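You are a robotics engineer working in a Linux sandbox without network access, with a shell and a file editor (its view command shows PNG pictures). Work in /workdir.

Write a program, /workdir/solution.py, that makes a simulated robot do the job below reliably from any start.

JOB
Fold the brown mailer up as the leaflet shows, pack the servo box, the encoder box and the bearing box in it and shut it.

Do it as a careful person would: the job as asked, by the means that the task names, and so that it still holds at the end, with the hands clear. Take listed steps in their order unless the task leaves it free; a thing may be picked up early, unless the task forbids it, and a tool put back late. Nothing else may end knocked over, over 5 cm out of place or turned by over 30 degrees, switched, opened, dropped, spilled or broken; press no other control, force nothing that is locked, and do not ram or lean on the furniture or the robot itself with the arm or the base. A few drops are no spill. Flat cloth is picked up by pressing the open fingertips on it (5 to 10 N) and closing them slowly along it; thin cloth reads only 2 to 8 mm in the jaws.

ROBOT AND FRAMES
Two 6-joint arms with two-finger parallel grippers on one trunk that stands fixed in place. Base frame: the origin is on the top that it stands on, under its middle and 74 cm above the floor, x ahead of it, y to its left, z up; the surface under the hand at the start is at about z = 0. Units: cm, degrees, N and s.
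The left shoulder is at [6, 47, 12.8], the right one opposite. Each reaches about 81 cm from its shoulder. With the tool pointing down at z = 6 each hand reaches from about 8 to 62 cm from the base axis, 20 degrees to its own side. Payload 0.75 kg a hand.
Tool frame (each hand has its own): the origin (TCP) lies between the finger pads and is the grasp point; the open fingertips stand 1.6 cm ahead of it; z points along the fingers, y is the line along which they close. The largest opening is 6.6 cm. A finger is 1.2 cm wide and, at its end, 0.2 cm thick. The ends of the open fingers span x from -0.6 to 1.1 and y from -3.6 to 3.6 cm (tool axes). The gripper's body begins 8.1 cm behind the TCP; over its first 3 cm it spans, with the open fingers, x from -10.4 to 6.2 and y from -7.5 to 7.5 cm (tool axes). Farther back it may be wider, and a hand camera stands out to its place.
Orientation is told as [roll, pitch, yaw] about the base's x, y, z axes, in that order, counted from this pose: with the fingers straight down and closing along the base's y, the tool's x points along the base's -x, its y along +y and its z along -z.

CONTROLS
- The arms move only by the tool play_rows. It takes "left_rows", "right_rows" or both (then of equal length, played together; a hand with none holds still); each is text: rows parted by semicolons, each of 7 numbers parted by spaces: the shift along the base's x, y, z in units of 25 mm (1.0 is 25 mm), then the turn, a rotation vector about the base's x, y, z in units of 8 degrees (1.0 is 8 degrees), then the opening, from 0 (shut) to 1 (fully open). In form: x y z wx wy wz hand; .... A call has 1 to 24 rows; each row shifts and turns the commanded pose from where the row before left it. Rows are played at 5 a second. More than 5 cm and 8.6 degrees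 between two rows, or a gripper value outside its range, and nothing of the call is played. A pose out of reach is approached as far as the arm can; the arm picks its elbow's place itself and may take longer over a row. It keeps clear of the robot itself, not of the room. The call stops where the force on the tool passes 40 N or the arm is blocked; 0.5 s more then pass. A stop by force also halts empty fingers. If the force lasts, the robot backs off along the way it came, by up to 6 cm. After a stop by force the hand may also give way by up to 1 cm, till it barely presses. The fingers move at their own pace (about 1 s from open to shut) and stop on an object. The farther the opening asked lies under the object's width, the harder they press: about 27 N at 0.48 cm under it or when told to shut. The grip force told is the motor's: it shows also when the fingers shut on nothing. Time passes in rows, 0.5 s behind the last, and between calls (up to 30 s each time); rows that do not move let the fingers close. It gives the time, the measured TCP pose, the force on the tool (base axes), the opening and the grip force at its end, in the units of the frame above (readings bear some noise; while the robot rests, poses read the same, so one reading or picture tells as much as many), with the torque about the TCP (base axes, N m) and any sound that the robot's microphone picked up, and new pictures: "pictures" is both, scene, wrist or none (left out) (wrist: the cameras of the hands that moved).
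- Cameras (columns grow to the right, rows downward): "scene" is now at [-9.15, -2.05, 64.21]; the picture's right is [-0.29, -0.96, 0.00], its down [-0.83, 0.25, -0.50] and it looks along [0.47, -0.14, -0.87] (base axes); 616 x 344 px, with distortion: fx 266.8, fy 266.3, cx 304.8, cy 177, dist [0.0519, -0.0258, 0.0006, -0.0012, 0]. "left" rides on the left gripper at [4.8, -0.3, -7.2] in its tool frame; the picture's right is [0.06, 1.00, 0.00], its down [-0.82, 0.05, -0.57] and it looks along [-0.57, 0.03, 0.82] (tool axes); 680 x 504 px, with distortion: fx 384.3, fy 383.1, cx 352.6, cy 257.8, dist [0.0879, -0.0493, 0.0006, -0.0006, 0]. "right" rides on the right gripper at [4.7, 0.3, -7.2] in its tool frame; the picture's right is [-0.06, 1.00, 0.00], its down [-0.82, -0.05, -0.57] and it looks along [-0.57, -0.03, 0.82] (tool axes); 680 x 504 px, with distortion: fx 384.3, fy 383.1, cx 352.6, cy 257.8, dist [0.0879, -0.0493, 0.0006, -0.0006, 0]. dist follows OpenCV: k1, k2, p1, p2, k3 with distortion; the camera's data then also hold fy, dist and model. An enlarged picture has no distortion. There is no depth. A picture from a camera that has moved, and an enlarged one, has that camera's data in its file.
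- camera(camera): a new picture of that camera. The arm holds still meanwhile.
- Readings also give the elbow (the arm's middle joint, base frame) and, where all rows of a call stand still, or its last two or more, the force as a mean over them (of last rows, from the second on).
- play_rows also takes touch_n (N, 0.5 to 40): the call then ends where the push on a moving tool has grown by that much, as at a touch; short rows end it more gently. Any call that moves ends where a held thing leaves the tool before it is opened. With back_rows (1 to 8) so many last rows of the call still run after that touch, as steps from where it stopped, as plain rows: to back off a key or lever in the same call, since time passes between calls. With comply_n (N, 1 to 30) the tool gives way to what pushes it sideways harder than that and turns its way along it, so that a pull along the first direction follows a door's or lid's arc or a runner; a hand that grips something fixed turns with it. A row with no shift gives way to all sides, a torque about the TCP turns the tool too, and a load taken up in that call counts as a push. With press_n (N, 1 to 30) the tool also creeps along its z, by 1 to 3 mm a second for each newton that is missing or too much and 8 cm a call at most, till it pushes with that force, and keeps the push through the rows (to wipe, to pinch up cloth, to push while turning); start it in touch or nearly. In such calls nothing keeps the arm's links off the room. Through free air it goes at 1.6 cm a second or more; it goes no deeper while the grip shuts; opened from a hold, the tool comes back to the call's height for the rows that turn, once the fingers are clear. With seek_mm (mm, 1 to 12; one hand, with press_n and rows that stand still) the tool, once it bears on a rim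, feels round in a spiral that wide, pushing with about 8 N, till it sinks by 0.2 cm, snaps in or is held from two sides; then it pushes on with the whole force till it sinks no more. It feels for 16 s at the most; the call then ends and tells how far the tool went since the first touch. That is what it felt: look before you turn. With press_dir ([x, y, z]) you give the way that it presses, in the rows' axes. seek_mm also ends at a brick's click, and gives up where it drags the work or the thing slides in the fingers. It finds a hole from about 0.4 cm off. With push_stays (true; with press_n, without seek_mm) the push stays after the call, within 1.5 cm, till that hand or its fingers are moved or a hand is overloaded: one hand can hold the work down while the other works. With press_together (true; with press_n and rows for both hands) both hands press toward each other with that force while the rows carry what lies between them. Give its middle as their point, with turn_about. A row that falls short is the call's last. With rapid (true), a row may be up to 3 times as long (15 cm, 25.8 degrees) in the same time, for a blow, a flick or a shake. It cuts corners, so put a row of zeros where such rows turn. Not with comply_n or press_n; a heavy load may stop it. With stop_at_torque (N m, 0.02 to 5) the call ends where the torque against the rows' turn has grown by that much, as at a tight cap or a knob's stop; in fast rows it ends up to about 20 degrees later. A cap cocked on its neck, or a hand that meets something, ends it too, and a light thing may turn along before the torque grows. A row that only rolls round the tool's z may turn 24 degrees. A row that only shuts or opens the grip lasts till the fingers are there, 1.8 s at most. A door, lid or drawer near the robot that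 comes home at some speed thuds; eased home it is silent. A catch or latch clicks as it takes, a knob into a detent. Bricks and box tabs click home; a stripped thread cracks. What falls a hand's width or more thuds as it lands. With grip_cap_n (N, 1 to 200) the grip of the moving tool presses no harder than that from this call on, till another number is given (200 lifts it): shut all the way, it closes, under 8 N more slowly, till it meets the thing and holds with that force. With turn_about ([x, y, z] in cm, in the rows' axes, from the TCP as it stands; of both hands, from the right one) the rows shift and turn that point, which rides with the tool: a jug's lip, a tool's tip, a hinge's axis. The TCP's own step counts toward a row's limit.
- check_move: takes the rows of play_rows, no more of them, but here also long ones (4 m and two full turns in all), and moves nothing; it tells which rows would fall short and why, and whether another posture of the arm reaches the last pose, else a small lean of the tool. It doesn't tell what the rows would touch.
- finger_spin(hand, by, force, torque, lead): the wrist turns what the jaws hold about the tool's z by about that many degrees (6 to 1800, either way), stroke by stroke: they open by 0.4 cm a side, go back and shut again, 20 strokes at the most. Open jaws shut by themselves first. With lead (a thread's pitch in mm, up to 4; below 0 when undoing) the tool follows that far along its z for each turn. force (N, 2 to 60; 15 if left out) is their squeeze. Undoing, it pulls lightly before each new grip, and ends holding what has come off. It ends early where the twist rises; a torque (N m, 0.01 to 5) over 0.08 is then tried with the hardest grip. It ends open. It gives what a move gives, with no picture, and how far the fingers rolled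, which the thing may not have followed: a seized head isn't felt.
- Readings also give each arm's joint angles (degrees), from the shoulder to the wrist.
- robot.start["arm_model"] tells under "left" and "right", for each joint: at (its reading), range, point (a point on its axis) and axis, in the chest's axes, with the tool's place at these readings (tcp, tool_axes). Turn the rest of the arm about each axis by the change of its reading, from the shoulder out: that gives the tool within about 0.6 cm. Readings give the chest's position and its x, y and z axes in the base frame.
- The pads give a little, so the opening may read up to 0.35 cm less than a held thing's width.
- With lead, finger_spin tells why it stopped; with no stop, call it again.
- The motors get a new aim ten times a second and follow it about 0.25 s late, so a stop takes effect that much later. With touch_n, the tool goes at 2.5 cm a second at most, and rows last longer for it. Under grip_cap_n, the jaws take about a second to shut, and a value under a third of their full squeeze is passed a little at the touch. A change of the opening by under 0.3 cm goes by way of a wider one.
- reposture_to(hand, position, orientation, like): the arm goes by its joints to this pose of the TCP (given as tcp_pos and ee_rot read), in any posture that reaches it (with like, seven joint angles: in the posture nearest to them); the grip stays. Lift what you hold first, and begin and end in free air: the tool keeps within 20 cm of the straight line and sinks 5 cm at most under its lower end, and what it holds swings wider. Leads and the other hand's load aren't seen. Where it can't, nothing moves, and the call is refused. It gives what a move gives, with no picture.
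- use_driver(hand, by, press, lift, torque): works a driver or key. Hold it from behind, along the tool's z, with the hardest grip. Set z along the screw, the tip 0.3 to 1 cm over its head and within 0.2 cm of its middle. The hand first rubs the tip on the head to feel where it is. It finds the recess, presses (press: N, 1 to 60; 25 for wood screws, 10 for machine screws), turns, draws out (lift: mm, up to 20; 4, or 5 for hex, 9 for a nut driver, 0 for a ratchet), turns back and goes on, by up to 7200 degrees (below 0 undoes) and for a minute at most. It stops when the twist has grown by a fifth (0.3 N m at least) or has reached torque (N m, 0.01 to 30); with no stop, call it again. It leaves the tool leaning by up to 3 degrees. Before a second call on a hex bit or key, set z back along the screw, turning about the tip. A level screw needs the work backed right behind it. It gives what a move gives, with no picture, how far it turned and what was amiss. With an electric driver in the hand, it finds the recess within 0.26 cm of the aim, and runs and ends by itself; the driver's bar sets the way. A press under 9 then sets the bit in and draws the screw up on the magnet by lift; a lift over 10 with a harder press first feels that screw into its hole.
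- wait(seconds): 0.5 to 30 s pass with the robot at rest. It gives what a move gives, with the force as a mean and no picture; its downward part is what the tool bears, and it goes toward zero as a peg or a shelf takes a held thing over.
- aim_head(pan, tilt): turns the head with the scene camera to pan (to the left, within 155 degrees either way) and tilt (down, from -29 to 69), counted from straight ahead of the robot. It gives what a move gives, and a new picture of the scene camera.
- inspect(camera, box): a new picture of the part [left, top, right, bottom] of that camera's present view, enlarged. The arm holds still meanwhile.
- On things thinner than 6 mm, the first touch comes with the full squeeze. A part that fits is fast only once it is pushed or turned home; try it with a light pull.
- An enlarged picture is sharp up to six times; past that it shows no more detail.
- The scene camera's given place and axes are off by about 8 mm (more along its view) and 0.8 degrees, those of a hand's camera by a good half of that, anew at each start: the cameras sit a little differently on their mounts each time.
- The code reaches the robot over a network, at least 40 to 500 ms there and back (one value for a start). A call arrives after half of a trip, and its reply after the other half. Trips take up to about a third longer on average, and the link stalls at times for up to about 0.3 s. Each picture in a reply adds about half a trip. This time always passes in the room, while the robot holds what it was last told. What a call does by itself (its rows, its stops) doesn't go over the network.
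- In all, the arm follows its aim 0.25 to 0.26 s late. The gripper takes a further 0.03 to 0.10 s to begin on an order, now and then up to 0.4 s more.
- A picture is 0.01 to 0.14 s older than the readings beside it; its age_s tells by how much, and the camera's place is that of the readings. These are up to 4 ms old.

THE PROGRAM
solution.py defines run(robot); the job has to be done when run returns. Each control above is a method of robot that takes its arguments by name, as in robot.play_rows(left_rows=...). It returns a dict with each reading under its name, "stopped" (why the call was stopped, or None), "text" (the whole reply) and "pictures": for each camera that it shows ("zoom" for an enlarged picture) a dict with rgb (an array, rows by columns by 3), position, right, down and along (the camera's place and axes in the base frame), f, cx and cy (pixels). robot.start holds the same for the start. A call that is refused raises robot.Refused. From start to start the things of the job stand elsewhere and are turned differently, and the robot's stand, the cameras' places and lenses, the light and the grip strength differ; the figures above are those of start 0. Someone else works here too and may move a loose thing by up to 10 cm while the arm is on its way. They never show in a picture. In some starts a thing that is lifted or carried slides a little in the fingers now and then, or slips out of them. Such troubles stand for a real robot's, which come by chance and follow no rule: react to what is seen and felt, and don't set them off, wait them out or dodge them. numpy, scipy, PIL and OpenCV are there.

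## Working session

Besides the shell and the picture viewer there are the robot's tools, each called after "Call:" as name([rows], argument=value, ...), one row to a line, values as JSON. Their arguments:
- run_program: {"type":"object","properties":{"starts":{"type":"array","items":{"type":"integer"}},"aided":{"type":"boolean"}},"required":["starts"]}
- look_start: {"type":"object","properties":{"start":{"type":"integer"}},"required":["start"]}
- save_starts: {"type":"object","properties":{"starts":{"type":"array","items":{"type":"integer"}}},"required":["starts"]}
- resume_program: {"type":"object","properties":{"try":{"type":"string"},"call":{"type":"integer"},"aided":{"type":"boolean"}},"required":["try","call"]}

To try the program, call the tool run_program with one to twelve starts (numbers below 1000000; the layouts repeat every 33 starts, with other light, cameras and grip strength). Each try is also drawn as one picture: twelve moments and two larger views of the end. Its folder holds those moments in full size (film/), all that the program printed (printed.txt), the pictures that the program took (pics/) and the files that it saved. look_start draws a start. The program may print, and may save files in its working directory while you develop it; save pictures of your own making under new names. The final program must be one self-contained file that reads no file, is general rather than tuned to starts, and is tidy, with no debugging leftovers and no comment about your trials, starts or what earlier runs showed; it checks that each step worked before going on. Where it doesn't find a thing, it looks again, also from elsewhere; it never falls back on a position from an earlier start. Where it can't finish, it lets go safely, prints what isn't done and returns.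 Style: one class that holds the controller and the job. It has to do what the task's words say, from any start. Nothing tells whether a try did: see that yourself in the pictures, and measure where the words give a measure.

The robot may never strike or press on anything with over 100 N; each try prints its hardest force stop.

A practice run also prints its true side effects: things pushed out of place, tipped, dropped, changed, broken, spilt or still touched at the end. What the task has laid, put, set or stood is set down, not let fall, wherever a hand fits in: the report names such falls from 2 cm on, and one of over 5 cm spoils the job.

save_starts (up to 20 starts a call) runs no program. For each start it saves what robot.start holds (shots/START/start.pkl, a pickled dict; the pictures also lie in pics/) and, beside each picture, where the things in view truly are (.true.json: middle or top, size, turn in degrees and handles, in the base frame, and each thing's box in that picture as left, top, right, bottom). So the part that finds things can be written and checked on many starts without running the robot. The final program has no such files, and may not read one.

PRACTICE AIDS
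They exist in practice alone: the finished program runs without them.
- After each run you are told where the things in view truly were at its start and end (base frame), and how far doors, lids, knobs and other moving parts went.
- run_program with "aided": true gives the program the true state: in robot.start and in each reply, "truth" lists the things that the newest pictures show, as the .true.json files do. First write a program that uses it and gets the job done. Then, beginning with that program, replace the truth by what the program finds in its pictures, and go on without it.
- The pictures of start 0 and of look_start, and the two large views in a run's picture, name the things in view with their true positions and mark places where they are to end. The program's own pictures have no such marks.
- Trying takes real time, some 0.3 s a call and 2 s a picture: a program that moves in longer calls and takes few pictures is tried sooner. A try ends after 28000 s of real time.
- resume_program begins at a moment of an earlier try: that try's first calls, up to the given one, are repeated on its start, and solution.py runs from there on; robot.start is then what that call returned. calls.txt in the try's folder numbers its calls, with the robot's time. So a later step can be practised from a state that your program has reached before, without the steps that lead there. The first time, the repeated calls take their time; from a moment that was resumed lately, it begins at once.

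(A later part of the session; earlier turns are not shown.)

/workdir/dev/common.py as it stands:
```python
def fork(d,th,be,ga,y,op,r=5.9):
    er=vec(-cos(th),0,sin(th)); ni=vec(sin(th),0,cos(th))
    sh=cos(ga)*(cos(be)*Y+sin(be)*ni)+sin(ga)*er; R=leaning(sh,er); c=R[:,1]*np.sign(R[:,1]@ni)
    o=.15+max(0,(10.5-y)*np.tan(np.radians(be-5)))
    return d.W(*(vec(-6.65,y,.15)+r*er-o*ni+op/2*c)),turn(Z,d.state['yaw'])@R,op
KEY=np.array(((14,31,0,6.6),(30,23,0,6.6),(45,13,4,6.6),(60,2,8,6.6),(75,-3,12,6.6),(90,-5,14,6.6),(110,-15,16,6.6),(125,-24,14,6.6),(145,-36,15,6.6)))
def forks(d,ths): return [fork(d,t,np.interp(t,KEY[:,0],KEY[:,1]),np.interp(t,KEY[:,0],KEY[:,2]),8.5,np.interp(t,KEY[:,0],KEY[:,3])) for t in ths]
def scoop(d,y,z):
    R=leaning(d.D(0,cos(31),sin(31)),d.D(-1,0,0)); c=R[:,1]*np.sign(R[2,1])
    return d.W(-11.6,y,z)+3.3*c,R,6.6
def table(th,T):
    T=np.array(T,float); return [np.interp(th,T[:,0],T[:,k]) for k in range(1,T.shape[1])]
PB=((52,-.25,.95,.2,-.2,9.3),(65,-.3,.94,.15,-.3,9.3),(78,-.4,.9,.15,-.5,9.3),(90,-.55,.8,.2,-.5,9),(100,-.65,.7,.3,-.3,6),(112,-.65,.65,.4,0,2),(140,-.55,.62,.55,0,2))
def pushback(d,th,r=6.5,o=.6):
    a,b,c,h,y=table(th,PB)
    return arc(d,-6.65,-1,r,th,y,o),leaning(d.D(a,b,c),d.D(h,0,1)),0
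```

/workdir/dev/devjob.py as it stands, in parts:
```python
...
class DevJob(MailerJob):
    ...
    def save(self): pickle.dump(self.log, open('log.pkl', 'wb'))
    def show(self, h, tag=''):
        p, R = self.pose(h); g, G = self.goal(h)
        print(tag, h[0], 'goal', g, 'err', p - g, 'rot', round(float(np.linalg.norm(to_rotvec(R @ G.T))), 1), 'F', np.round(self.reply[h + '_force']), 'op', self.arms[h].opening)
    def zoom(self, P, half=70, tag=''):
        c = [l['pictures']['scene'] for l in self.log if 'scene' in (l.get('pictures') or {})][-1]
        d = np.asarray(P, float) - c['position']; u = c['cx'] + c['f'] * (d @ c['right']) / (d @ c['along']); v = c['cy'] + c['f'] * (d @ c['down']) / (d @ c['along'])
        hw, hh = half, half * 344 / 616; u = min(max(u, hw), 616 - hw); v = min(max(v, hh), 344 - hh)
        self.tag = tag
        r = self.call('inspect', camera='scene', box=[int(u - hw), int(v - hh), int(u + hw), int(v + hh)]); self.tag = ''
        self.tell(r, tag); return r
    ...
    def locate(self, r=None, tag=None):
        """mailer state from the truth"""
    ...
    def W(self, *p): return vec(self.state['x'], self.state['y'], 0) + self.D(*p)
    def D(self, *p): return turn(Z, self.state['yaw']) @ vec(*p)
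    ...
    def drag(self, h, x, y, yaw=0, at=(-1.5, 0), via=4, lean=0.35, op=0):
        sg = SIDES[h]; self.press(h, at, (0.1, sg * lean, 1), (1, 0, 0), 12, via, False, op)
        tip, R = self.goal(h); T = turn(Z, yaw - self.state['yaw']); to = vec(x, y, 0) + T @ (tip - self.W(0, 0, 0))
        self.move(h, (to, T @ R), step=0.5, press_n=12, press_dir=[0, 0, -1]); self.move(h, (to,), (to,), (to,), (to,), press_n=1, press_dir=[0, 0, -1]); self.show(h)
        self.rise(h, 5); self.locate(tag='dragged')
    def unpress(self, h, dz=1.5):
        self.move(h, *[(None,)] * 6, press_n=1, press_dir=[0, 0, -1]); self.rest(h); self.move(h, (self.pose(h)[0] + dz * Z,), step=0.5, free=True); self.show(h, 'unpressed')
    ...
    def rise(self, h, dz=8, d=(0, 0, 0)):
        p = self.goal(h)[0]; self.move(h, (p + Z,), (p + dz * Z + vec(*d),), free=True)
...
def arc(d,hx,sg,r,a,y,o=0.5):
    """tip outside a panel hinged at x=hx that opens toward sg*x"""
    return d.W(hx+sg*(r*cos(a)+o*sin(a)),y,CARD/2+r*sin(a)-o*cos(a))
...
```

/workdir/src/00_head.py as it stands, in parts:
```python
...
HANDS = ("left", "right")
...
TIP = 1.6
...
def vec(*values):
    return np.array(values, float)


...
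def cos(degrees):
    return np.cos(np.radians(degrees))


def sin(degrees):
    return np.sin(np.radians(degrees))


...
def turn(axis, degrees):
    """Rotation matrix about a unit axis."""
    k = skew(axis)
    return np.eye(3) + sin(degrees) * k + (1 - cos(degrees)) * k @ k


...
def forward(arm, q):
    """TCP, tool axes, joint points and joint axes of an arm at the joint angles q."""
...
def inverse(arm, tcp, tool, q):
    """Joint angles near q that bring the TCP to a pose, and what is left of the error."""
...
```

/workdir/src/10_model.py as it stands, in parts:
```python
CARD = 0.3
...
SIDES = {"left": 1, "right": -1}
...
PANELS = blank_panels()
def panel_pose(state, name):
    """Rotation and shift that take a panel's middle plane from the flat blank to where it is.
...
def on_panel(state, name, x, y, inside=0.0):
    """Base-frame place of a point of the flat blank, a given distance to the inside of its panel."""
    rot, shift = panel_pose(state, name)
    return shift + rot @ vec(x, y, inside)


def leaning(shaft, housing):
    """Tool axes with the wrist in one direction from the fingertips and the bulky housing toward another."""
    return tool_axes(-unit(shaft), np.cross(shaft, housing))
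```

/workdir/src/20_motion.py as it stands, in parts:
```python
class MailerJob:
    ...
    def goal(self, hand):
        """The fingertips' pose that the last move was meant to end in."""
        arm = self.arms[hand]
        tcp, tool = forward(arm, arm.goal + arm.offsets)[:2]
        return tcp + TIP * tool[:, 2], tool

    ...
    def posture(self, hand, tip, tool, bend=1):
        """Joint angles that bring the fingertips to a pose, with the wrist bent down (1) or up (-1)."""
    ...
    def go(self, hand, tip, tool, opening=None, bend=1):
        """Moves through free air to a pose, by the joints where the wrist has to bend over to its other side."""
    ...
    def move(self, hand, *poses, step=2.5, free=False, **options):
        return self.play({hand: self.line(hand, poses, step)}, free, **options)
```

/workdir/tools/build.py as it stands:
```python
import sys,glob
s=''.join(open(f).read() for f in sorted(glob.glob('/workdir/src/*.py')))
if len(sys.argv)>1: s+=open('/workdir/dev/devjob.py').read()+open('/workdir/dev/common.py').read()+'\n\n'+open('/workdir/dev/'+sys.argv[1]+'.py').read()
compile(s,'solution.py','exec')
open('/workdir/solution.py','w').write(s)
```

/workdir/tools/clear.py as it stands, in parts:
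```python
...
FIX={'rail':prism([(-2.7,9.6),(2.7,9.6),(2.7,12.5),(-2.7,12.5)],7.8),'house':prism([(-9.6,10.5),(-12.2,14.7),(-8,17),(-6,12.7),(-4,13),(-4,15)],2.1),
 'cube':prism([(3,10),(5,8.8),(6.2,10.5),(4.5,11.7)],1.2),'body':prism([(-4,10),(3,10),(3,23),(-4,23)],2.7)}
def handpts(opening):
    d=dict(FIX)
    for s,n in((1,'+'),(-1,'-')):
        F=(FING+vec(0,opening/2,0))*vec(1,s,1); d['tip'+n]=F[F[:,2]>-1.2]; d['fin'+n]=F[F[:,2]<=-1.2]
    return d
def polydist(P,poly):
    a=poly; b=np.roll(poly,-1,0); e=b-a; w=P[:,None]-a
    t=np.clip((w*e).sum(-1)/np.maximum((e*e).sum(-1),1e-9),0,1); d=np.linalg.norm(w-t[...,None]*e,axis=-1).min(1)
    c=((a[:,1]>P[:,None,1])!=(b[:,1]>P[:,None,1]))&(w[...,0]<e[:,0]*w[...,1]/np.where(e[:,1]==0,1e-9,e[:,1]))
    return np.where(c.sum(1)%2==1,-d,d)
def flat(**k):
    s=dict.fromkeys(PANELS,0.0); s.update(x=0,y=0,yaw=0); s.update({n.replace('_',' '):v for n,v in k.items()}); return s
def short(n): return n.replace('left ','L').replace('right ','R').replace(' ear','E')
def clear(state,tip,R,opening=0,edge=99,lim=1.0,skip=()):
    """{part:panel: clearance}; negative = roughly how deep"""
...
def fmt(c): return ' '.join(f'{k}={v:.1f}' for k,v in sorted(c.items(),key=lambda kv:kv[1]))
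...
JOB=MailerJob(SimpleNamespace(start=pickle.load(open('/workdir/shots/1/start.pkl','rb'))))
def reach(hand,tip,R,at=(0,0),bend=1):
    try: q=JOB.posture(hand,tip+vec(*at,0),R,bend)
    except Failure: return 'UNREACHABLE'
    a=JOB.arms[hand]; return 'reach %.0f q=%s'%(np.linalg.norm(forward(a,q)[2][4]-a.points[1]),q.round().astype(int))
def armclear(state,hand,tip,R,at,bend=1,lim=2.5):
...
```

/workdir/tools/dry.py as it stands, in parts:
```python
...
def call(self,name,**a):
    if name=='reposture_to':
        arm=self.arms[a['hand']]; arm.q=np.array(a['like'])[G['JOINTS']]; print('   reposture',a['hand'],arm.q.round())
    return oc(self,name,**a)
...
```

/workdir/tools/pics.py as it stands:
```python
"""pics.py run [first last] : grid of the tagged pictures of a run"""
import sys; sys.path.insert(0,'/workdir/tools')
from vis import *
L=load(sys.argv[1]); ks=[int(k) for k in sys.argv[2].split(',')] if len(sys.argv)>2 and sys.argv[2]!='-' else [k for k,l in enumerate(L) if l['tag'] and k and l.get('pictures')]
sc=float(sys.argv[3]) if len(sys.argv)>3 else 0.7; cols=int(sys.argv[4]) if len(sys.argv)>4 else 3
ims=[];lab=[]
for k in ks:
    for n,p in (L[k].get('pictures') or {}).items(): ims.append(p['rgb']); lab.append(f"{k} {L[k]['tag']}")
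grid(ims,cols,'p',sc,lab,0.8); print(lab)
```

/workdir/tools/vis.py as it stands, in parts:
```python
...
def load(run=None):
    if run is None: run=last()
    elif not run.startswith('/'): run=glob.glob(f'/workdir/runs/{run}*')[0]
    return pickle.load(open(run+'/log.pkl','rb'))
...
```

```bash
cd /workdir
cat > /tmp/c1.py <<'EOF'
exec(open('/workdir/tools/clear.py').read())
at=(29.5,-15.5)
for side,sg in SIDES.items():
  for wall,sx in (('back',-1),('front',1)):
    print(side,wall)
    for ph in (0,30,60,90,120,147):
        wa={'back':77,'front':82}; wa[wall]=90 if ph<100 else 80
        st=flat(**wa); st[f'{side} {wall} ear']=ph
        if wall=='front': st[f'{side} back ear']=85
        r=4.6; tip=on_panel(st,f'{side} {wall} ear',sx*(6.65+4),sg*(10.5+r),-0.7)
        sh=np.array([np.interp(ph,(0,60,147),(sx*.2,-sx*.1,-sx*.3)),sg*.7,.7])
        R=leaning(sh,vec(0,-sg*.5,1))
        print('  ',ph,tip,fmt(clear(st,tip,R,0,9.6)),fmt(armclear(st,side,tip,R,at)),reach(side,tip,R,at))
EOF
python3 /tmp/c1.py
```

```text
left back
   0 [-7.35 15.1   4.15] fin+:LbackE=0.1 tip+:LbackE=0.2 tip-:LbackE=0.5 house:Lwing=0.7 fin-:LbackE=0.8  reach 35 q=[  70   15  120  109    3 -120]
   30 [-4.96 14.83  4.15] tip+:LbackE=0.2 fin+:LbackE=0.2 tip-:LbackE=0.3 house:Lwing=0.3 fin-:LbackE=0.8  reach 37 q=[ 62  17 115  73  18 -92]
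   60 [-3.02 13.41  4.15] tip+:LbackE=0.0 tip-:LbackE=0.2 fin+:LbackE=0.4 fin-:LbackE=0.8  reach 41 q=[ 56  23 105  65  32 -90]
   90 [-2.05 11.2   4.15] tip+:LbackE=0.0 tip-:LbackE=0.1 fin+:LbackE=0.8 fin-:LbackE=0.8 rail:Lwing=0.9  reach 45 q=[ 55  28  97  61  38 -86]
   120 [-3.08  8.81  4.84] tip-:LbackE=0.1 tip+:LbackE=0.2 rail:Lwing=0.3 fin-:LbackE=0.9  reach 47 q=[ 57  32  90  58  42 -83]
   147 [-4.3   7.02  4.63] rail:Lwing=-0.3 tip-:LbackE=0.2 tip+:LbackE=0.3 fin-:LbackE=0.8  reach 49 q=[ 58  35  85  58  46 -81]
left front
   0 [ 7.35 15.1   4.15] fin-:LfrontE=0.1 tip-:LfrontE=0.2 tip+:LfrontE=0.5 fin+:LfrontE=0.8  reach 48 q=[ 43  34  86  56  51 -89]
   30 [ 4.96 14.83  4.15] tip-:LfrontE=0.2 fin-:LfrontE=0.2 tip+:LfrontE=0.3 fin+:LfrontE=0.8  reach 44 q=[ 48  28  97  60  36 -89]
   60 [ 3.02 13.41  4.15] tip-:LfrontE=0.0 tip+:LfrontE=0.2 fin-:LfrontE=0.4 fin+:LfrontE=0.8  reach 42 q=[ 54  25 103  62  22 -84]
   90 [ 2.05 11.2   4.15] tip-:LfrontE=0.0 tip+:LfrontE=0.1 fin-:LfrontE=0.8 fin+:LfrontE=0.8  reach 43 q=[ 59  26 101  56  15 -74]
   120 [3.08 8.81 4.84] tip+:LfrontE=0.1 tip-:LfrontE=0.2 fin+:LfrontE=0.9  reach 45 q=[ 61  28  95  36  13 -52]
   147 [4.3  7.02 4.63] tip+:LfrontE=0.2 tip-:LfrontE=0.3 fin+:LfrontE=0.8  reach 47 q=[ 62  32  91  18  11 -31]
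right back
   0 [ -7.35 -15.1    4.15] fin-:RbackE=0.1 tip-:RbackE=0.2 tip+:RbackE=0.5 house:Rwing=0.7 fin+:RbackE=0.8  reach 14 q=[   7  -24  165   73   44 -133]
   30 [ -4.96 -14.83   4.15] tip-:RbackE=0.2 fin-:RbackE=0.2 tip+:RbackE=0.3 house:Rwing=0.3 fin+:RbackE=0.8  reach 19 q=[   5  -12  155   64   51 -132]
   60 [ -3.02 -13.41   4.15] tip-:RbackE=0.0 tip+:RbackE=0.2 fin-:RbackE=0.4 fin+:RbackE=0.8  reach 24 q=[   7   -3  145   58   57 -129]
   90 [ -2.05 -11.2    4.15] tip-:RbackE=0.0 tip+:RbackE=0.1 fin-:RbackE=0.8 fin+:RbackE=0.8 rail:Rwing=0.9  reach 26 q=[  12    2  140   58   58 -126]
   120 [-3.08 -8.81  4.84] tip+:RbackE=0.1 tip-:RbackE=0.2 rail:Rwing=0.3 fin+:RbackE=0.9  reach 28 q=[  17    2  137   58   59 -123]
   147 [-4.3  -7.02  4.63] rail:Rwing=-0.3 tip+:RbackE=0.2 tip-:RbackE=0.3 fin+:RbackE=0.8  reach 28 q=[  21    4  136   58   60 -122]
right front
   0 [  7.35 -15.1    4.15] fin+:RfrontE=0.1 tip+:RfrontE=0.2 tip-:RfrontE=0.5 fin-:RfrontE=0.8  reach 36 q=[   2   15  119   49   69 -124]
   30 [  4.96 -14.83   4.15] tip+:RfrontE=0.2 fin+:RfrontE=0.2 tip-:RfrontE=0.3 fin-:RfrontE=0.8  reach 30 q=[   3    7  131   56   59 -127]
   60 [  3.02 -13.41   4.15] tip+:RfrontE=0.0 tip-:RfrontE=0.2 fin+:RfrontE=0.4 fin-:RfrontE=0.8  reach 25 q=[   7    0  142   67   48 -130]
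   90 [  2.05 -11.2    4.15] tip+:RfrontE=0.0 tip-:RfrontE=0.1 fin+:RfrontE=0.8 fin-:RfrontE=0.8  reach 23 q=[  13   -3  146   76   41 -132]
   120 [ 3.08 -8.81  4.84] tip-:RfrontE=0.1 tip+:RfrontE=0.2 fin-:RfrontE=0.9  reach 24 q=[  20   -3  145   83   35 -130]
   147 [ 4.3  -7.02  4.63] tip-:RfrontE=0.2 tip+:RfrontE=0.3 fin-:RfrontE=0.8  reach 25 q=[  25   -1  143   92   30 -134]
```

```bash
cd /workdir; cat > tools/opt.py <<'EOF'
"""search for one hand orientation that suits a whole path (mailer frame)"""
exec(open('/workdir/tools/clear.py').read())
import functools
def thin(P,s): return P[np.unique(np.round(P/s),axis=0,return_index=True)[1]]
@functools.lru_cache(None)
def coarse(opening,bare):
    H=handpts(opening); F=np.vstack([H['fin+'],H['fin-']]); F=F[F[:,2]<-bare]
    return thin(F,.6),thin(np.vstack(list(FIX.values())),1.0)
def sdf_setup():
    for p in PANELS.values():
        p.lo=p.outline.min(0)-4; n=((p.outline.max(0)+4-p.lo)/.1).astype(int)+1
        g=np.stack(np.mgrid[:n[0],:n[1]],-1).reshape(-1,2)*.1+p.lo; p.sdf=polydist(g,p.outline).reshape(n)
sdf_setup()
def poses_of(st): return [(n,p)+panel_pose(st,n) for n,p in PANELS.items()]
def gap(PP,P,skip=(),cap=3.0):
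    best,who=cap,''
    for n,p,rot,sh in PP:
        if n in skip: continue
        Q=(P-sh)@rot; I=np.round((Q[:,:2]-p.lo)/.1).astype(int); m=(I>=0).all(1)&(I<p.sdf.shape).all(1)
        if not m.any(): continue
        pd=p.sdf[I[m,0],I[m,1]]; z=Q[m,2]; dz=np.abs(z)-.15
        d=np.hypot(np.maximum(pd,0),np.maximum(dz,0)).min()
        if d<.35:
            i=pd<0; j=dz<.35
            if i.any() and j.any() and z[i].max()>0>z[i].min(): d=min(d,-min(z[i].max(),-z[i].min(),max(0,-pd[j].min())))
        if d<best: best,who=d,short(n)
    return best,who
def ori(az,el,roll):
    s=vec(cos(el)*cos(az),cos(el)*sin(az),sin(el)); up=vec(-sin(el)*cos(az),-sin(el)*sin(az),cos(el))
    return leaning(s,turn(s,roll)@up)
def judge(hand,path,R,ats,opening=0,edge=99,bare=2.5,others=(),bend=1,floor=-9,skip=()):
    """path: [(panel poses, tip[, R, opening])] -> worst margin, what"""
    worst=(9,'')
    for it in path:
        PP,tip=it[:2]; Rr=it[2] if len(it)>2 else R; op=round(it[3] if len(it)>3 else opening,1)
        F,B=coarse(op,bare); F=tip+F@Rr.T; B=tip+B@Rr.T
        g,w=gap(PP,F,skip); worst=min(worst,(g*2.5,'fin:'+w)); g,w=gap(PP,B); worst=min(worst,(g,'body:'+w))
        for P,k in((F,2.5),(B,1)): worst=min(worst,(k*np.where(P[:,2]>0,np.hypot(np.maximum(P[:,0]-edge,0),P[:,2]),np.maximum(P[:,0]-edge,P[:,2])).min(),'table'))
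        for T in others: worst=min(worst,(T.query(np.vstack([F,B]))[0].min()*.7,'other'))
        if worst[0]<floor: return worst
    a=JOB.arms[hand]
    for at in ats:
        q=None
        for it in path:
            PP,tip=it[:2]; Rr=it[2] if len(it)>2 else R
            try: q=JOB.posture(hand,tip+vec(*at,0),Rr,bend) if q is None else inverse(a,tip+vec(*at,0)-TIP*Rr[:,2],Rr,q)[0]
            except Failure: return (-9,'unreach')
            P=forward(a,q)[2]; worst=min(worst,((58-np.linalg.norm(P[4]-a.points[1]))/2,'reach'),((q[4]*bend-10)/6,'singular'),(min((q-a.limits[:,0]).min(),(a.limits[:,1]-q).min())/6,'limit'))
            g,w=gap(PP,P[2]-vec(*at,0)+np.outer(np.linspace(0,1,20),P[4]-P[2]),cap=8); worst=min(worst,(g-3.5 if w else 9,'arm:'+w))
            if worst[0]<floor: return worst
    return worst
def tree(tip,R,op=0):
    from scipy.spatial import cKDTree
    return cKDTree(tip+np.vstack(coarse(op,0))@R.T)
def search(hand,path,ats,azs,els,rolls=range(-180,180,30),top=5,**k):
    path=[(poses_of(s),t) for s,t in path]; out=[]; floor=-1
    for az in azs:
        for el in els:
            for roll in rolls:
                m,w=judge(hand,path,ori(az,el,roll),ats,floor=floor,**k)
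                if m>floor: out.append((m,az,el,roll,w)); out.sort(reverse=True); out=out[:top]; floor=out[-1][0] if len(out)==top else floor
    for m,az,el,roll,w in out: print('   %.2f az %d el %d roll %d  %s'%(m,az,el,roll,w))
EOF
cat > /tmp/c1.py <<'EOF'
exec(open('/workdir/tools/opt.py').read())
import time
ats=[(29.5,0),(23.5,0)]
side,sg='left',1
for wall,sx in (('back',-1),('front',1)):
    print(side,wall); path=[]; t0=time.time()
    for ph in (30,60,90,120,155):
        wa={'back':77,'front':82}; wa[wall]=90 if ph<100 else 78
        st=flat(**wa); st[f'{side} {wall} ear']=ph
        if wall=='front': st[f'{side} back ear']=90
        path.append((st,on_panel(st,f'{side} {wall} ear',sx*(6.65+3.5),sg*(10.5+4.8),-0.7)))
    print([p[1].round(1).tolist() for p in path])
    search(side,path,ats,range(50,131,10),range(25,71,10))
    print(time.time()-t0)
EOF
python3 /tmp/c1.py
```

```text
left back
[[-4.9, 15.0, 3.6], [-2.8, 13.5, 3.7], [-1.8, 11.2, 3.7], [-3.0, 8.7, 4.5], [-4.8, 6.4, 4.1]]
   1.16 az 70 el 35 roll -90  body:Lwing
   1.12 az 70 el 35 roll 90  fin:LbackE
   1.06 az 60 el 35 roll -90  fin:LbackE
   1.04 az 70 el 45 roll 90  body:Lwing
   1.03 az 60 el 45 roll 90  fin:LbackE
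3.966061592102051
left front
[[4.9, 15.0, 3.6], [2.8, 13.5, 3.7], [1.8, 11.2, 3.7], [3.0, 8.7, 4.5], [4.8, 6.4, 4.1]]
   2.11 az 90 el 25 roll 0  fin:LfrontE
   2.08 az 100 el 35 roll 90  fin:LfrontE
   1.94 az 100 el 35 roll 120  fin:LfrontE
   1.88 az 90 el 35 roll 0  fin:LfrontE
   1.87 az 100 el 25 roll 30  body:Linner
4.596558570861816
```

```bash
cd /workdir; cat >> dev/common.py <<'EOF'
def ori(d,h,az,el,roll):
    az*=SIDES[h]; roll*=SIDES[h]
    s=vec(cos(el)*cos(az),cos(el)*sin(az),sin(el)); up=vec(-sin(el)*cos(az),-sin(el)*sin(az),cos(el))
    return turn(Z,d.state['yaw'])@leaning(s,turn(s,roll)@up)
OTHER=dict(left='right',right='left')
def pressR(d,h,p,R,n=20,via=7,stay=True):
    low=0.6*abs(R[2,0])+0.2*abs(R[2,1]); p=d.W(*p,CARD+low)
    d.go(h,p+via*Z,R,0); d.move(h,(p+0.8*Z,),free=True)
    d.move(h,(p,),*[(p,)]*4,step=0.4,press_n=n,press_dir=[0,0,-1],push_stays=stay)
EOF
cat > dev/e22.py <<'EOF'
def ear(d,h,wall):
    sg=SIDES[h]; sx=1 if wall=='front' else -1; R=ori(d,h,100 if sx>0 else 70,38,90); st=dict(d.state)
    def at(ph,r=4.8):
        st[wall]=np.interp(ph,(0,40,100,150),(d.state[wall],88,88,80)); st[f'{h} {wall} ear']=ph
        return on_panel(st,f'{h} {wall} ear',sx*10.15,sg*(10.5+r),-0.7)
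    p=at(-12); out=d.D(0,sg,0)
    d.go(h,p+7*out+8*Z,R,0); d.move(h,(p+5*out+1*Z,),free=True); d.move(h,(p,),free=True)
    d.move(h,*[(at(a),) for a in range(0,161,10)],step=1); d.locate(tag=f'{h} {wall} ear'); d.show(h)
    d.call('wait',seconds=20); d.zoom((28,0,3),110,'held')
    d.move(h,*[(at(a),) for a in range(150,79,-14)],step=1.5); d.move(h,(d.goal(h)[0]+5*out+3*Z,),(d.goal(h)[0]+10*out+8*Z,),free=True); d.locate(tag='free')
def run(robot):
    d = DevJob(robot,('035',97))
    try:
        EDGE=39.1; d.locate()
        d.move('right',(d.goal('right')[0]+d.D(3,-5,9),),free=True)
        y=2; R=leaning(d.D(.5,-.7,.52),d.D(0,1,1))
        d.go('right',d.W(15.8,y,8),R,0)
        R=leaning(d.D(0,.55,.83),d.D(1,0,0)); d.go('left',d.W(0,20,12),R,0); pressR(d,'left',(-1.5,5),R); d.locate(tag='held')
        d.move('right',(d.W(15.8,y,0),),(d.W(15.3,y,-2.8),),free=True)
        d.move('right',(d.W(12.6,y,-2.5),),(d.W(12.2,y,0.5),),step=0.5); d.locate(tag='under')
        R2=leaning(d.D(.45,-.6,.66),d.D(0,1,1))
        d.move('right',*[(arc(d,6.65,1,5.6,a,y),) for a in range(10,91,5)],step=1.2); d.zoom((30,-15,5),110,'F90')
        d.move('right',(arc(d,6.65,1,5.6,90,y),R2),*[(arc(d,6.65,1,5.6,a,y),) for a in range(95,156,5)],step=1.2); d.show('right'); d.zoom((30,-15,5),110,'F150')
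        d.call('wait',seconds=25); d.zoom((30,-15,5),110,'held')
        d.move('right',*[(arc(d,6.65,1,5.6,a,y),) for a in range(150,59,-10)],step=1.2); d.rise('right',12,(2,-10,0)); d.unpress('left'); d.locate(tag='free')
        d.drag('left',d.state['x']-1,0,at=(0,3),via=2); d.move('left',(d.goal('left')[0]+9*Z,),(d.goal('left')[0]+vec(0,14,10),),free=True)
        for h in HANDS:
            o=OTHER[h]; pressR(d,o,(0,SIDES[o]*4),ori(d,o,85,65,90),via=11); d.locate(tag='held')
            for wall in ('back','front'): ear(d,h,wall)
            d.unpress(o); d.move(o,(d.goal(o)[0]+10*Z,),(d.goal(o)[0]+vec(0,SIDES[o]*14,11),),free=True)
        d.zoom((28,0,3),110,'end')
    finally: d.save()
EOF
python3 tools/build.py e22 && python3 tools/dry.py 035 97
```

```text
   reposture left [ 51.  11. 101.  31.  45.  32.]
  WARN left reach 60 q5min 45 jump 8 [63. 58. 33. 15. 74. 58.] [ 31. -12.   4.]
  WARN left reach 59 q5min 72 jump 2 [63. 59. 34. 15. 72. 58.] [ 31. -12.   3.]
  WARN left reach 59 q5min 71 jump 1 [63. 59. 35. 15. 71. 57.] [ 31. -12.   2.]
  WARN left reach 59 q5min 47 jump 4 [55. 28. 94. 22. 47. 41.] [30.  3.  2.]
  WARN left reach 58 q5min 34 jump 8 [63. 45. 42. 15. 71. 54.] [ 30. -11.  13.]
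  WARN left reach 58 q5min 55 jump 4 [63. 48. 56. 17. 55. 49.] [ 31. -11.   3.]
  WARN left reach 56 q5min 54 jump 1 [63. 49. 56. 17. 54. 48.] [ 31. -11.   2.]
  WARN left reach 56 q5min 54 jump 0 [63. 49. 56. 17. 54. 48.] [ 31. -11.   2.]
  WARN left reach 56 q5min 55 jump 1 [63. 48. 55. 17. 56. 49.] [ 31. -11.   4.]
  WARN left reach 59 q5min 58 jump 12 [54. 17. 87. 20. 58. 40.] [31.  3. 15.]
```

```bash
cd /workdir; python3 - <<'EOF'
s=open('dev/e22.py').read()
s=s.replace("d.drag('left',d.state['x']-1,0,at=(0,3),via=2); d.move('left',(d.goal('left')[0]+9*Z,),(d.goal('left')[0]+vec(0,14,10),),free=True)",
"d.move('left',(d.goal('left')[0]+vec(0,6,9),),(d.goal('left')[0]+vec(0,34,12),),free=True)\n        d.drag('right',d.state['x']-1,0,at=(0,-3),via=11,lean=.5)")
open('dev/e22.py','w').write(s)
EOF
python3 tools/build.py e22 && python3 tools/dry.py 035 97
```

```text
   reposture left [ 51.  11. 101.  31.  45.  32.]
  WARN left reach 58 q5min 34 jump 8 [63. 45. 42. 15. 71. 54.] [ 30. -11.  13.]
  WARN left reach 58 q5min 55 jump 4 [63. 48. 56. 17. 55. 49.] [ 31. -11.   3.]
  WARN left reach 56 q5min 54 jump 1 [63. 49. 56. 17. 54. 48.] [ 31. -11.   2.]
  WARN left reach 56 q5min 54 jump 0 [63. 49. 56. 17. 54. 48.] [ 31. -11.   2.]
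  WARN left reach 56 q5min 55 jump 1 [63. 48. 55. 17. 56. 49.] [ 31. -11.   4.]
  WARN left reach 59 q5min 58 jump 12 [54. 17. 87. 20. 58. 40.] [31.  3. 15.]
```

Call:
resume_program(try="035_start1", call=97, aided=true)

```text
start 1: the program ran to its end; ended at 419 s after 87 calls; force stops 1, the hardest at 40 N; side effects: none; picture: runs/036_start1/film.png
truly, at the start (base frame, cm): brown mailer middle [19.6, -4.1, 0.2], turned 90.0 degrees; servo box middle [28.1, -50.8, 0.9], turned 49.0 degrees; brown mailer inside top [19.2, -4.2, 0.3], turned 90.0 degrees; encoder box middle [31.8, 18.3, 0.8], turned 112.0 degrees; bearing box middle [1.8, 20.1, 0.8], turned 39.0 degrees; brown mailer right front ear middle [29.6, 9.4, 0.2], turned to -0.0 degrees (shut 90.0, open 0.0); brown mailer right outer wall middle [19.4, 10.4, 0.2], turned to -0.0 degrees (shut 90.0, open 0.0); brown mailer front wall middle [29.8, -4.1, 0.2], turned to 0.0 degrees (shut 90.0, open 0.0); brown mailer right wall top middle [19.4, 14.3, 0.2], turned to 0.0 degrees (shut 90.0, open 0.0); brown mailer left front ear middle [29.8, -17.6, 0.2], turned to -0.0 degrees (shut 90.0, open 0.0); brown mailer right inner wall middle [19.4, 18.3, 0.2], turned to 0.0 degrees (shut 90.0, open 0.0); brown mailer left inner wall middle [19.7, -26.6, 0.2], turned to 0.0 degrees (shut 90.0, open 0.0); brown mailer left wall top middle [19.7, -22.6, 0.2], turned to 0.0 degrees (shut 90.0, open 0.0); brown mailer left outer wall middle [19.7, -18.6, 0.2], turned to 0.0 degrees (shut 90.0, open 0.0); brown mailer right back ear middle [9.3, 9.3, 0.2], turned to 0.0 degrees (shut 90.0, open 0.0); brown mailer back wall middle [9.2, -4.2, 0.2], turned to -0.0 degrees (shut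 90.0, open 0.0)
truly, at the end (base frame, cm): brown mailer middle [26.7, -12.2, 0.2], turned 78.0 degrees; servo box middle [28.1, -50.8, 0.9], turned 49.0 degrees; brown mailer inside top [26.3, -12.1, 0.3], turned 78.0 degrees; encoder box middle [-1.6, 29.2, 0.8], turned 80.0 degrees; bearing box middle [1.8, 20.1, 0.8], turned 39.0 degrees; brown mailer right lid wing middle [18.1, 2.4, 13.2], turned to -0.5 degrees (shut 90.0, open 0.0); brown mailer right back ear middle [23.1, 2.0, 4.0], turned to 28.8 degrees (shut 90.0, open 0.0); brown mailer left back ear middle [16.1, -23.7, 3.4], turned to -1.0 degrees (shut 90.0, open 0.0); brown mailer left inner wall middle [21.9, -34.1, 0.2], turned to 0.0 degrees (shut 90.0, open 0.0); brown mailer left lid wing middle [12.9, -21.9, 13.2], turned to 0.2 degrees (shut 90.0, open 0.0); brown mailer left wall top middle [22.7, -30.3, 0.2], turned to -0.0 degrees (shut 90.0, open 0.0); brown mailer right wall top middle [30.6, 5.9, 0.2], turned to 0.2 degrees (shut 90.0, open 0.0); brown mailer right inner wall middle [31.4, 9.7, 0.2], turned to -0.0 degrees (shut 90.0, open 0.0); brown mailer right front ear middle [35.9, -0.4, 3.7], turned to 9.9 degrees (shut 90.0, open 0.0); brown mailer right outer wall middle [29.8, 2.0, 0.2], turned to -0.0 degrees (shut 90.0, open 0.0); brown mailer left outer wall middle [23.6, -26.4, 0.2], turned to 0.0 degrees (shut 90.0, open 0.0)
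truly, parts that move: brown mailer right front ear turns from 90 (shut) to 0 (open) degrees: -0 at the start, -12.9 to 10 on the way, 9.9 at the end; brown mailer right outer wall turns from 90 (shut) to 0 (open) degrees: -0 at the start, -1.5 to 0.1 on the way, -0 at the end; brown mailer front wall turns from 90 (shut) to 0 (open) degrees: 0 at the start, -4.3 to 141.3 on the way, 83.9 at the end; brown mailer right wall top turns from 90 (shut) to 0 (open) degrees: 0 at the start, -0.1 to 1.7 on the way, 0.2 at the end; brown mailer left front ear turns from 90 (shut) to 0 (open) degrees: -0 at the start, -12.9 to 1.9 on the way, -1 at the end; brown mailer right inner wall turns from 90 (shut) to 0 (open) degrees: 0 at the start, 0 to 0 on the way, -0 at the end; brown mailer left inner wall turns from 90 (shut) to 0 (open) degrees: 0 at the start, 0 to 0 on the way, 0 at the end; brown mailer left wall top turns from 90 (shut) to 0 (open) degrees: 0 at the start, -0.1 to 0 on the way, -0 at the end
pressed l goal [ 29.04 -11.32   1.82] err [ 0.11  0.73 -1.16] rot 1.6 F [  8. -16.  -7.] op 0.01
  #120 free Lbackear=1 Lfrontear=-1 Lwalltop=1 Rbackear=-1 Rfrontear=-1 back=74 front=84 lid=-1 ([30.2, -15.9, 0.2], 86.0, 0)
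 r goal [29.2  -3.    0.44] err [0.33 0.43 0.03] rot 2.0 F [6. 7. 0.] op 0.01
  #129 dragged Lbackear=1 Rbackear=-1 Rfrontear=-1 back=68 front=82 ([29.9, 0.2, 0.2], 87.0, 0)
  #133 held Lbackear=1 Rbackear=-1 Rfrontear=-1 back=68 front=82 ([30.3, 0.9, 0.2], 87.0, 0)
STOP 136 stopped in row 3 (left hand): the force on the tool passed its limit at 40 N (the readings are 
  #138 left back ear Lbackear=30 Lfrontear=-1 Rbackear=-1 back=74 front=82 ([32.3, -5.4, 0.2], 77.0, 0)
 l goal [25.64  7.38  4.  ] err [ 0.02 -0.03  0.24] rot 0.4 F [12. -9. -7.] op 0.01
  #140 held Lbackear=29 Lfrontear=-1 Rbackear=-1 back=74 front=82 ([32.3, -5.4, 0.2], 77.0, 0)
  #143 free Lbackear=29 Lfrontear=-1 Rbackear=-1 back=74 front=82 ([32.4, -5.5, 0.2], 76.0, 0)
  #148 left front ear Lbackear=29 Lfrontear=10 Rfrontear=-1 back=71 front=84 ([26.5, -11.4, 0.2], 78.0, 0)
 l goal [38.75 -0.66  4.  ] err [-0.11  0.08 -0.02] rot 0.3 F [-13.  12.   3.] op 0.01
  #150 held Lbackear=29 Lfrontear=10 Rfrontear=-1 back=71 front=84 ([26.5, -11.4, 0.2], 78.0, 0)
  #153 free Lbackear=29 Lfrontear=10 Rfrontear=-1 back=71 front=84 ([26.5, -11.4, 0.2], 78.0, 0)
unpressed r goal [30.29 -3.04  1.95] err [-0.17 -0.47 -1.01] rot 1.1 F [ 1.  1. -8.] op 0.01
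  #160 held Lbackear=29 Lfrontear=10 Rfrontear=-1 back=70 front=84 ([26.7, -12.4, 0.2], 78.0, 0)
  #165 right back ear Lbackear=29 Lfrontear=10 Rbackear=-1 back=70 front=84 ([26.7, -12.4, 0.2], 78.0, 0)
 r goal [ 20.52 -17.45   4.  ] err [ -7.59 -14.08   4.68] rot 0.7 F [-4. -1.  8.] op 0.01
  #167 held Lbackear=29 Lfrontear=10 Rbackear=-1 back=70 front=84 ([26.7, -12.5, 0.2], 78.0, 0)
  #170 free Lbackear=29 Lfrontear=10 Rbackear=-1 back=70 front=84 ([26.7, -12.5, 0.2], 78.0, 0)
  #175 right front ear Lbackear=29 Lfrontear=10 Rbackear=-1 back=70 front=84 ([26.7, -12.5, 0.2], 78.0, 0)
 r goal [ 30.29 -19.63   4.  ] err [-15.31 -12.96   4.57] rot 30.6 F [-4. -3. -1.] op 0.01
  #177 held Lbackear=29 Lfrontear=10 Rbackear=-1 back=70 front=84 ([26.7, -12.5, 0.2], 78.0, 0)
  #180 free Lbackear=29 Lfrontear=10 Rbackear=-1 back=70 front=84 ([26.7, -12.5, 0.2], 78.0, 0)
unpressed l goal [27.64 -8.18  1.81] err [-0.15  0.44 -0.79] rot 1.4 F [-1.  3. -9.] op 0.01
  #184 end Lbackear=29 Lfrontear=10 Rbackear=-1 ([26.7, -12.2, 0.2], 78.0, 0)
```

```bash
cd /workdir; head -c 2200 runs/036_start1/printed.txt; cat > tools/calls.py <<'EOF'
"""calls.py run first last : short listing of a run's calls"""
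import sys,glob,pickle,numpy as np
np.set_printoptions(precision=1,suppress=True,linewidth=200)
L=pickle.load(open(glob.glob('/workdir/runs/'+sys.argv[1]+'*')[0]+'/log.pkl','rb'))
for k in range(int(sys.argv[2]),int(sys.argv[3])+1):
    l=L[k]; a=l.get('args',{}); hs=[h for h in('left','right') if h+'_rows' in a or a.get('hand')==h]
    if not hs: print(k,l['call'],l.get('tag','')); continue
    for h in hs: print(k,l['call'][:6],h[0],a.get(h+'_rows','').count(';')+1,'t %.1f'%l['time_s'],np.array(l[h+'_tcp_pos']),'q',np.round(l['q'][h]).astype(int),'F',np.round(l[h+'_force']).astype(int),(l['stopped'] or '')[:40],[(k,v) for k,v in l.items() if 'reach' in k or 'short' in k] or '')
EOF
python3 tools/calls.py 036 130 138; python3 tools/calls.py 036 160 165
```

```text
  #106 held Lbackear=1 Lwalltop=1 Rbackear=-1 Rfrontear=1 back=75 lid=-1 ([30.7, -16.1, 0.2], 89.0, 0)
  #109 under Lbackear=1 Lwalltop=1 Rbackear=-1 Rfrontear=1 back=75 front=24 lid=-1 ([30.4, -16.5, 0.2], 87.0, 0)
  #111 F90 Lbackear=1 Lwalltop=1 Rfrontear=1 back=74 front=82 lid=-1 ([30.1, -16.6, 0.2], 86.0, 0)
 r goal [ 32.29 -14.6    2.97] err [0.84 0.11 1.05] rot 2.1 F [11. -6. 21.] op 0.01
  #113 F150 Lbackear=1 Lfrontear=-12 Lwalltop=1 Rfrontear=-12 back=74 front=141 lid=-1 ([30.1, -16.6, 0.2], 86.0, 0)
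  #115 held Lbackear=1 Lfrontear=-13 Lwalltop=1 Rfrontear=-13 back=74 front=141 lid=-1 ([30.1, -16.6, 0.2], 86.0, 0)
unpressed l goal [ 29.04 -11.32   1.82] err [ 0.11  0.73 -1.16] rot 1.6 F [  8. -16.  -7.] op 0.01
  #120 free Lbackear=1 Lfrontear=-1 Lwalltop=1 Rbackear=-1 Rfrontear=-1 back=74 front=84 lid=-1 ([30.2, -15.9, 0.2], 86.0, 0)
 r goal [29.2  -3.    0.44] err [0.33 0.43 0.03] rot 2.0 F [6. 7. 0.] op 0.01
  #129 dragged Lbackear=1 Rbackear=-1 Rfrontear=-1 back=68 front=82 ([29.9, 0.2, 0.2], 87.0, 0)
  #133 held Lbackear=1 Rbackear=-1 Rfrontear=-1 back=68 front=82 ([30.3, 0.9, 0.2], 87.0, 0)
STOP 136 stopped in row 3 (left hand): the force on the tool passed its limit at 40 N (the readings are 
  #138 left back ear Lbackear=30 Lfrontear=-1 Rbackear=-1 back=74 front=82 ([32.3, -5.4, 0.2], 77.0, 0)
 l goal [25.64  7.38  4.  ] err [ 0.02 -0.03  0.24] rot 0.4 F [12. -9. -7.] op 0.01
  #140 held Lbackear=29 Lfrontear=-1 Rbackear=-1 back=74 front=82 ([32.3, -5.4, 0.2], 77.0, 0)
  #143 free Lbackear=29 Lfrontear=-1 Rbackear=-1 back=74 front=82 ([32.4, -5.5, 0.2], 76.0, 0)
  #148 left front ear Lbackear=29 Lfrontear=10 Rfrontear=-1 back=71 front=84 ([26.5, -11.4, 0.2], 78.0, 0)
 l goal [38.75 -0.66  4.  ] err [-0.11  0.08 -0.02] rot 0.3 F [-13.  12.   3.] op 0.01
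  #150 held Lbackear=29 Lfrontear=10 Rfrontear=-1 back=71 front=84 ([26.5, -11.4, 0.2], 78.0, 0)
  #153 free Lbackear=29 Lfrontear=10 Rfrontear=-1 back=71 front=84 ([26.5, -11.4, 0.2], 78.0, 0)
unpressed r goal [30.29 -3.04  1.95] err [-0.17 -0.47 -1.01] rot 1.1 F [ 1.  1. -8.] op 0.01
  #160 held Lbackear=29 Lfrontear=10 Rfrontear=-1 back=70 front=84 ([26.7, -12.4, 0.2], 78.0, 0)
  #165 right b130 play_r r 2 t 277.4 [29.7 -4.7 12.4] q [55 14 96 19 51 43] F [ 0  0 -8]  
131 play_r r 5 t 279.0 [30.1 -4.3  2.4] q [ 55  24 102  26  36  34] F [ 1  0 11]  
132 play_r r 7 t 281.0 [30.6 -3.9  2.3] q [ 55  24 103  29  33  31] F [-2 -7 28]  
133 inspect held
134 play_r l 5 t 282.7 [22.8 24.4 12. ] q [ 19 -10 139  57  69 -35] F [ 1 -2  6]  
135 play_r l 3 t 283.9 [22.7 22.6  5. ] q [ 24   4 143  67  58 -50] F [4 0 7]  
136 play_r l 3 t 285.4 [22.2 18.4  3.8] q [ 33   9 139  73  54 -49] F [ 0 -2 -3] stopped in row 3 (left hand): the force  
137 play_r l 22 t 290.5 [26.4  8.4  5.4] q [ 42  18 118  72  51 -33] F [12 -9 -7]  
138 inspect left back ear
160 inspect held
161 play_r r 11 t 362.1 [ 13.8 -32.9  12.6] q [-12 -45 163  48  87 -34] F [10  1  0]  
162 play_r r 3 t 362.9 [ 13.9 -32.4  10.6] q [ -9 -41 166  50  80 -38] F [-5 -2  9]  [('right hand out of reach, approached as far as the arm can', "row 1 (row 1: the arm would meet the robot's body; short by 0.3 cm and 0.0 degrees)")]
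163 play_r r 3 t 363.6 [ 13.9 -32.3  10.5] q [ -8 -41 166  50  79 -38] F [-6 -4 10]  [('right hand out of reach, approached as far as the arm can', "row 1 (row 1: the arm would meet the robot's body; short by 2.7 cm and 2.0 degrees)")]
164 play_r r 22 t 364.4 [ 13.9 -32.3  10.5] q [ -8 -41 166  50  79 -38] F [-4 -1  8]  [('right hand out of reach, approached as far as the arm can', "row 1 (row 1: the arm would meet the robot's body; short by 1.5 cm and 5.0 degrees)")]
165 inspect right back ear
```

```bash
cd /workdir; python3 - <<'EOF'
import pickle
L=pickle.load(open('runs/036_start1/log.pkl','rb'))
print(L[136]['text'][:900]); print(L[136]['args']); print(L[135]['args']); print(L[135]['left_torque'],L[135]['q']['left'],L[136]['q']['left'],L[136]['goal']['left'])
EOF
python3 tools/pics.py 036 111,113,133,138 0.8 2
```

```text
time_s: 285.4
left_tcp_pos: [22.19, 18.38, 3.84]
left_ee_rot: [-51.4, -1.0, -23.4]
left_force: [-0.5, -1.7, -2.7]
left_torque: [0.11, -0.2, 0.28]
left_opening: 0.01
left_grip_force: 22.8
left_joint angles: [32.6, 8.4, 0.0, 139.2, 74.1, 53.2, -50.0]
left_elbow: [14.43, 41.48, 41.48]
right_tcp_pos: [30.81, -4.01, 2.33]
right_ee_rot: [29.1, 0.7, -1.0]
right_force: [2.1, 0.9, 4.2]
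right_torque: [-0.12, 0.32, 0.16]
right_opening: 0.01
right_grip_force: 22.2
right_joint angles: [53.2, 23.9, 0.0, 103.1, 32.4, 33.4, 30.1]
right_elbow: [16.47, -32.87, 38.0]
left joints allow a turn about the tool's z of: [120.0, -220.0]
chest position: [-0.0, 0.01, 12.82]
chest axes: [[1.0, 0.0, 0.0001], [0.0, 1.0, 0.0], [-0.0001, 0.0, 1.0]]
head pan, tilt: [0.0, 68.8]
stops so far: 1, the hardest at 40 N
stopped in row 3 (left hand): the force on the tool passed its limit at 40 N (the readings are from after the
{'left_rows': '0.1601 -0.7815 -0.0414 -0.0611 -0.0845 -0.0030 0.0000;-0.0411 -0.6729 -0.1246 0.0191 0.0632 0.0494 0.0000;-0.0412 -0.6726 -0.1237 -0.0039 0.0041 0.0003 0.0000'}
{'left_rows': '-0.0223 -0.2956 -0.9950 0.0345 -0.0297 -0.0019 0.0000;-0.0164 -0.2501 -0.9431 0.0195 -0.0012 0.0034 0.0000;-0.0175 -0.2491 -0.9420 0.0196 -0.0016 0.0010 0.0000'}
[-0.07, 0.19, -0.23] [ 23.7278345    3.89734773 142.56807865  66.97563026  58.29908445
 -49.81009418] [ 32.68439962   8.66607924 139.09195414  73.32300607  53.6418802
 -49.09961668] [ 33.89791222   9.46044874 138.41886416  75.38223306  53.11476815
 -49.24900134]
['111 F90', '113 F150', '133 held', '138 left back ear']
```

View /workdir/view/p.png

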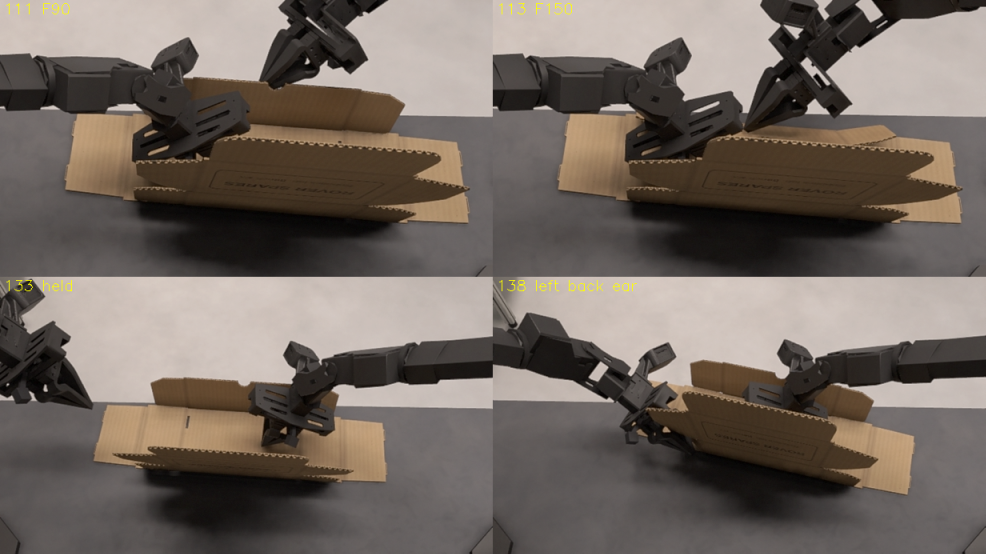

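```bash
cd /workdir; cat > tools/where.py <<'EOF'
"""where.py run hand calls... : true tip in the mailer frame, goal, and clearances"""
exec(open('/workdir/tools/clear.py').read())
L=pickle.load(open(glob.glob('/workdir/runs/'+sys.argv[1]+'*')[0]+'/log.pkl','rb')); h=sys.argv[2]
for k in map(int,sys.argv[3:]):
    l=L[k]; st=dict(l['state']['state']); a=l['state']['arms'][h]; T=turn(Z,-st['yaw']); c=vec(st['x'],st['y'],0); st.update(x=0,y=0,yaw=0); out=[]
    for q in (l['q'][h],l['goal'][h]):
        p,R=forward(a,q)[:2]; out.append((T@(p+TIP*R[:,2]-c),T@R))
    print(k,'tip',out[0][0],'goal',out[1][0],'op',a.opening,fmt(clear(st,*out[0],max(0,a.opening),lim=1.5)))
EOF
python3 tools/where.py 036 left 134 135 136; python3 tools/where.py 036 right 130 131 132
```

```text
134 tip [-9.37 22.06 10.85] goal [-9.54 22.05 10.74] op 0.01 
135 tip [-9.42 20.17  3.93] goal [-9.54 20.05  3.74] op 0.01 
136 tip [-9.7  15.93  2.73] goal [-9.54 15.05  2.74] op 0.01 fin-:LbackE=-0.4 fin+:LbackE=0.3 tip-:LbackE=0.4 tip+:LbackE=0.5
130 tip [-0.16 -4.16 10.48] goal [-0.   -4.   11.38] op 0.01 
131 tip [-0.   -3.83  0.44] goal [-0.   -4.    1.18] op 0.01 tip-:floor=0.0 tip+:floor=0.1 fin-:floor=1.1 fin+:floor=1.3 fin-:table=1.4
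132 tip [ 0.37 -3.21  0.36] goal [ 0.   -4.    0.38] op 0.01 tip-:floor=-0.0 tip+:floor=0.0 fin-:floor=0.9 fin+:floor=1.2 fin-:table=1.2 fin+:table=1.5
```

```bash
cd /workdir
sed -i "s/((q\[4\]\*bend-10)\/6,'singular'),/((q[4]*bend-10)\/6,'singular'),((164-q[2])\/4,'folded'),/" tools/opt.py
cat > /tmp/c1.py <<'EOF'
exec(open('/workdir/tools/opt.py').read())
ats=[(29.5,0),(23.5,0)]
side,sg='left',1
for wall,sx in (('back',-1),('front',1)):
  for phs in ((-25,0,30),(60,90),(120,155)):
    print(side,wall,phs); path=[]
    for ph in phs:
        wa={'back':70,'front':82}; wa[wall]=np.interp(ph,(0,40,100,150),(wa[wall],88,88,80))
        st=flat(**wa); st[f'{side} {wall} ear']=ph
        if wall=='front': st[f'{side} back ear']=90
        p=on_panel(st,f'{side} {wall} ear',sx*(6.65+3.5),sg*(10.5+5.0),-0.7); st=dict(st); st[f'{side} {wall} ear']=max(ph,0)
        path.append((st,p))
        if ph<0: path.append((st,p+vec(0,3,0)))
    search(side,path,ats,range(50,131,10),range(25,71,10),bare=1.6)
EOF
python3 /tmp/c1.py
```

```text
left back (-25, 0, 30)
   0.82 az 130 el 35 roll 120  folded
   0.78 az 130 el 35 roll -60  fin:LbackE
   0.72 az 130 el 35 roll 150  fin:LbackE
   0.64 az 130 el 35 roll -150  fin:LbackE
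   0.54 az 130 el 35 roll -90  body:Lwing
left back (60, 90)
   2.49 az 80 el 25 roll 0  body:Linner
   2.48 az 80 el 35 roll -90  fin:LbackE
   2.47 az 80 el 35 roll 120  fin:LbackE
   2.32 az 80 el 35 roll 90  fin:LbackE
   2.29 az 90 el 35 roll 0  body:Lwing
left back (120, 155)
   1.97 az 50 el 55 roll 120  body:front
   1.77 az 60 el 55 roll 90  body:Lwing
   1.69 az 60 el 45 roll 90  body:LfrontE
   1.63 az 50 el 45 roll 0  body:Lwing
   1.61 az 60 el 55 roll 120  body:Lwing
left front (-25, 0, 30)
   1.87 az 50 el 25 roll 0  fin:LfrontE
   1.75 az 50 el 25 roll 30  table
   1.61 az 60 el 25 roll 30  fin:LfrontE
   1.60 az 50 el 35 roll 30  fin:LfrontE
   1.59 az 50 el 35 roll -150  table
left front (60, 90)
   3.00 az 80 el 35 roll 30  body:
   3.00 az 80 el 35 roll 0  body:
   3.00 az 70 el 35 roll 30  body:
   3.00 az 70 el 35 roll 0  body:
   2.96 az 90 el 35 roll 30  fin:LfrontE
left front (120, 155)
   2.06 az 100 el 35 roll 0  fin:LfrontE
   2.03 az 110 el 35 roll 120  singular
   2.03 az 110 el 35 roll -150  singular
   2.03 az 100 el 25 roll 30  fin:LfrontE
   2.03 az 110 el 35 roll 60  singular
```

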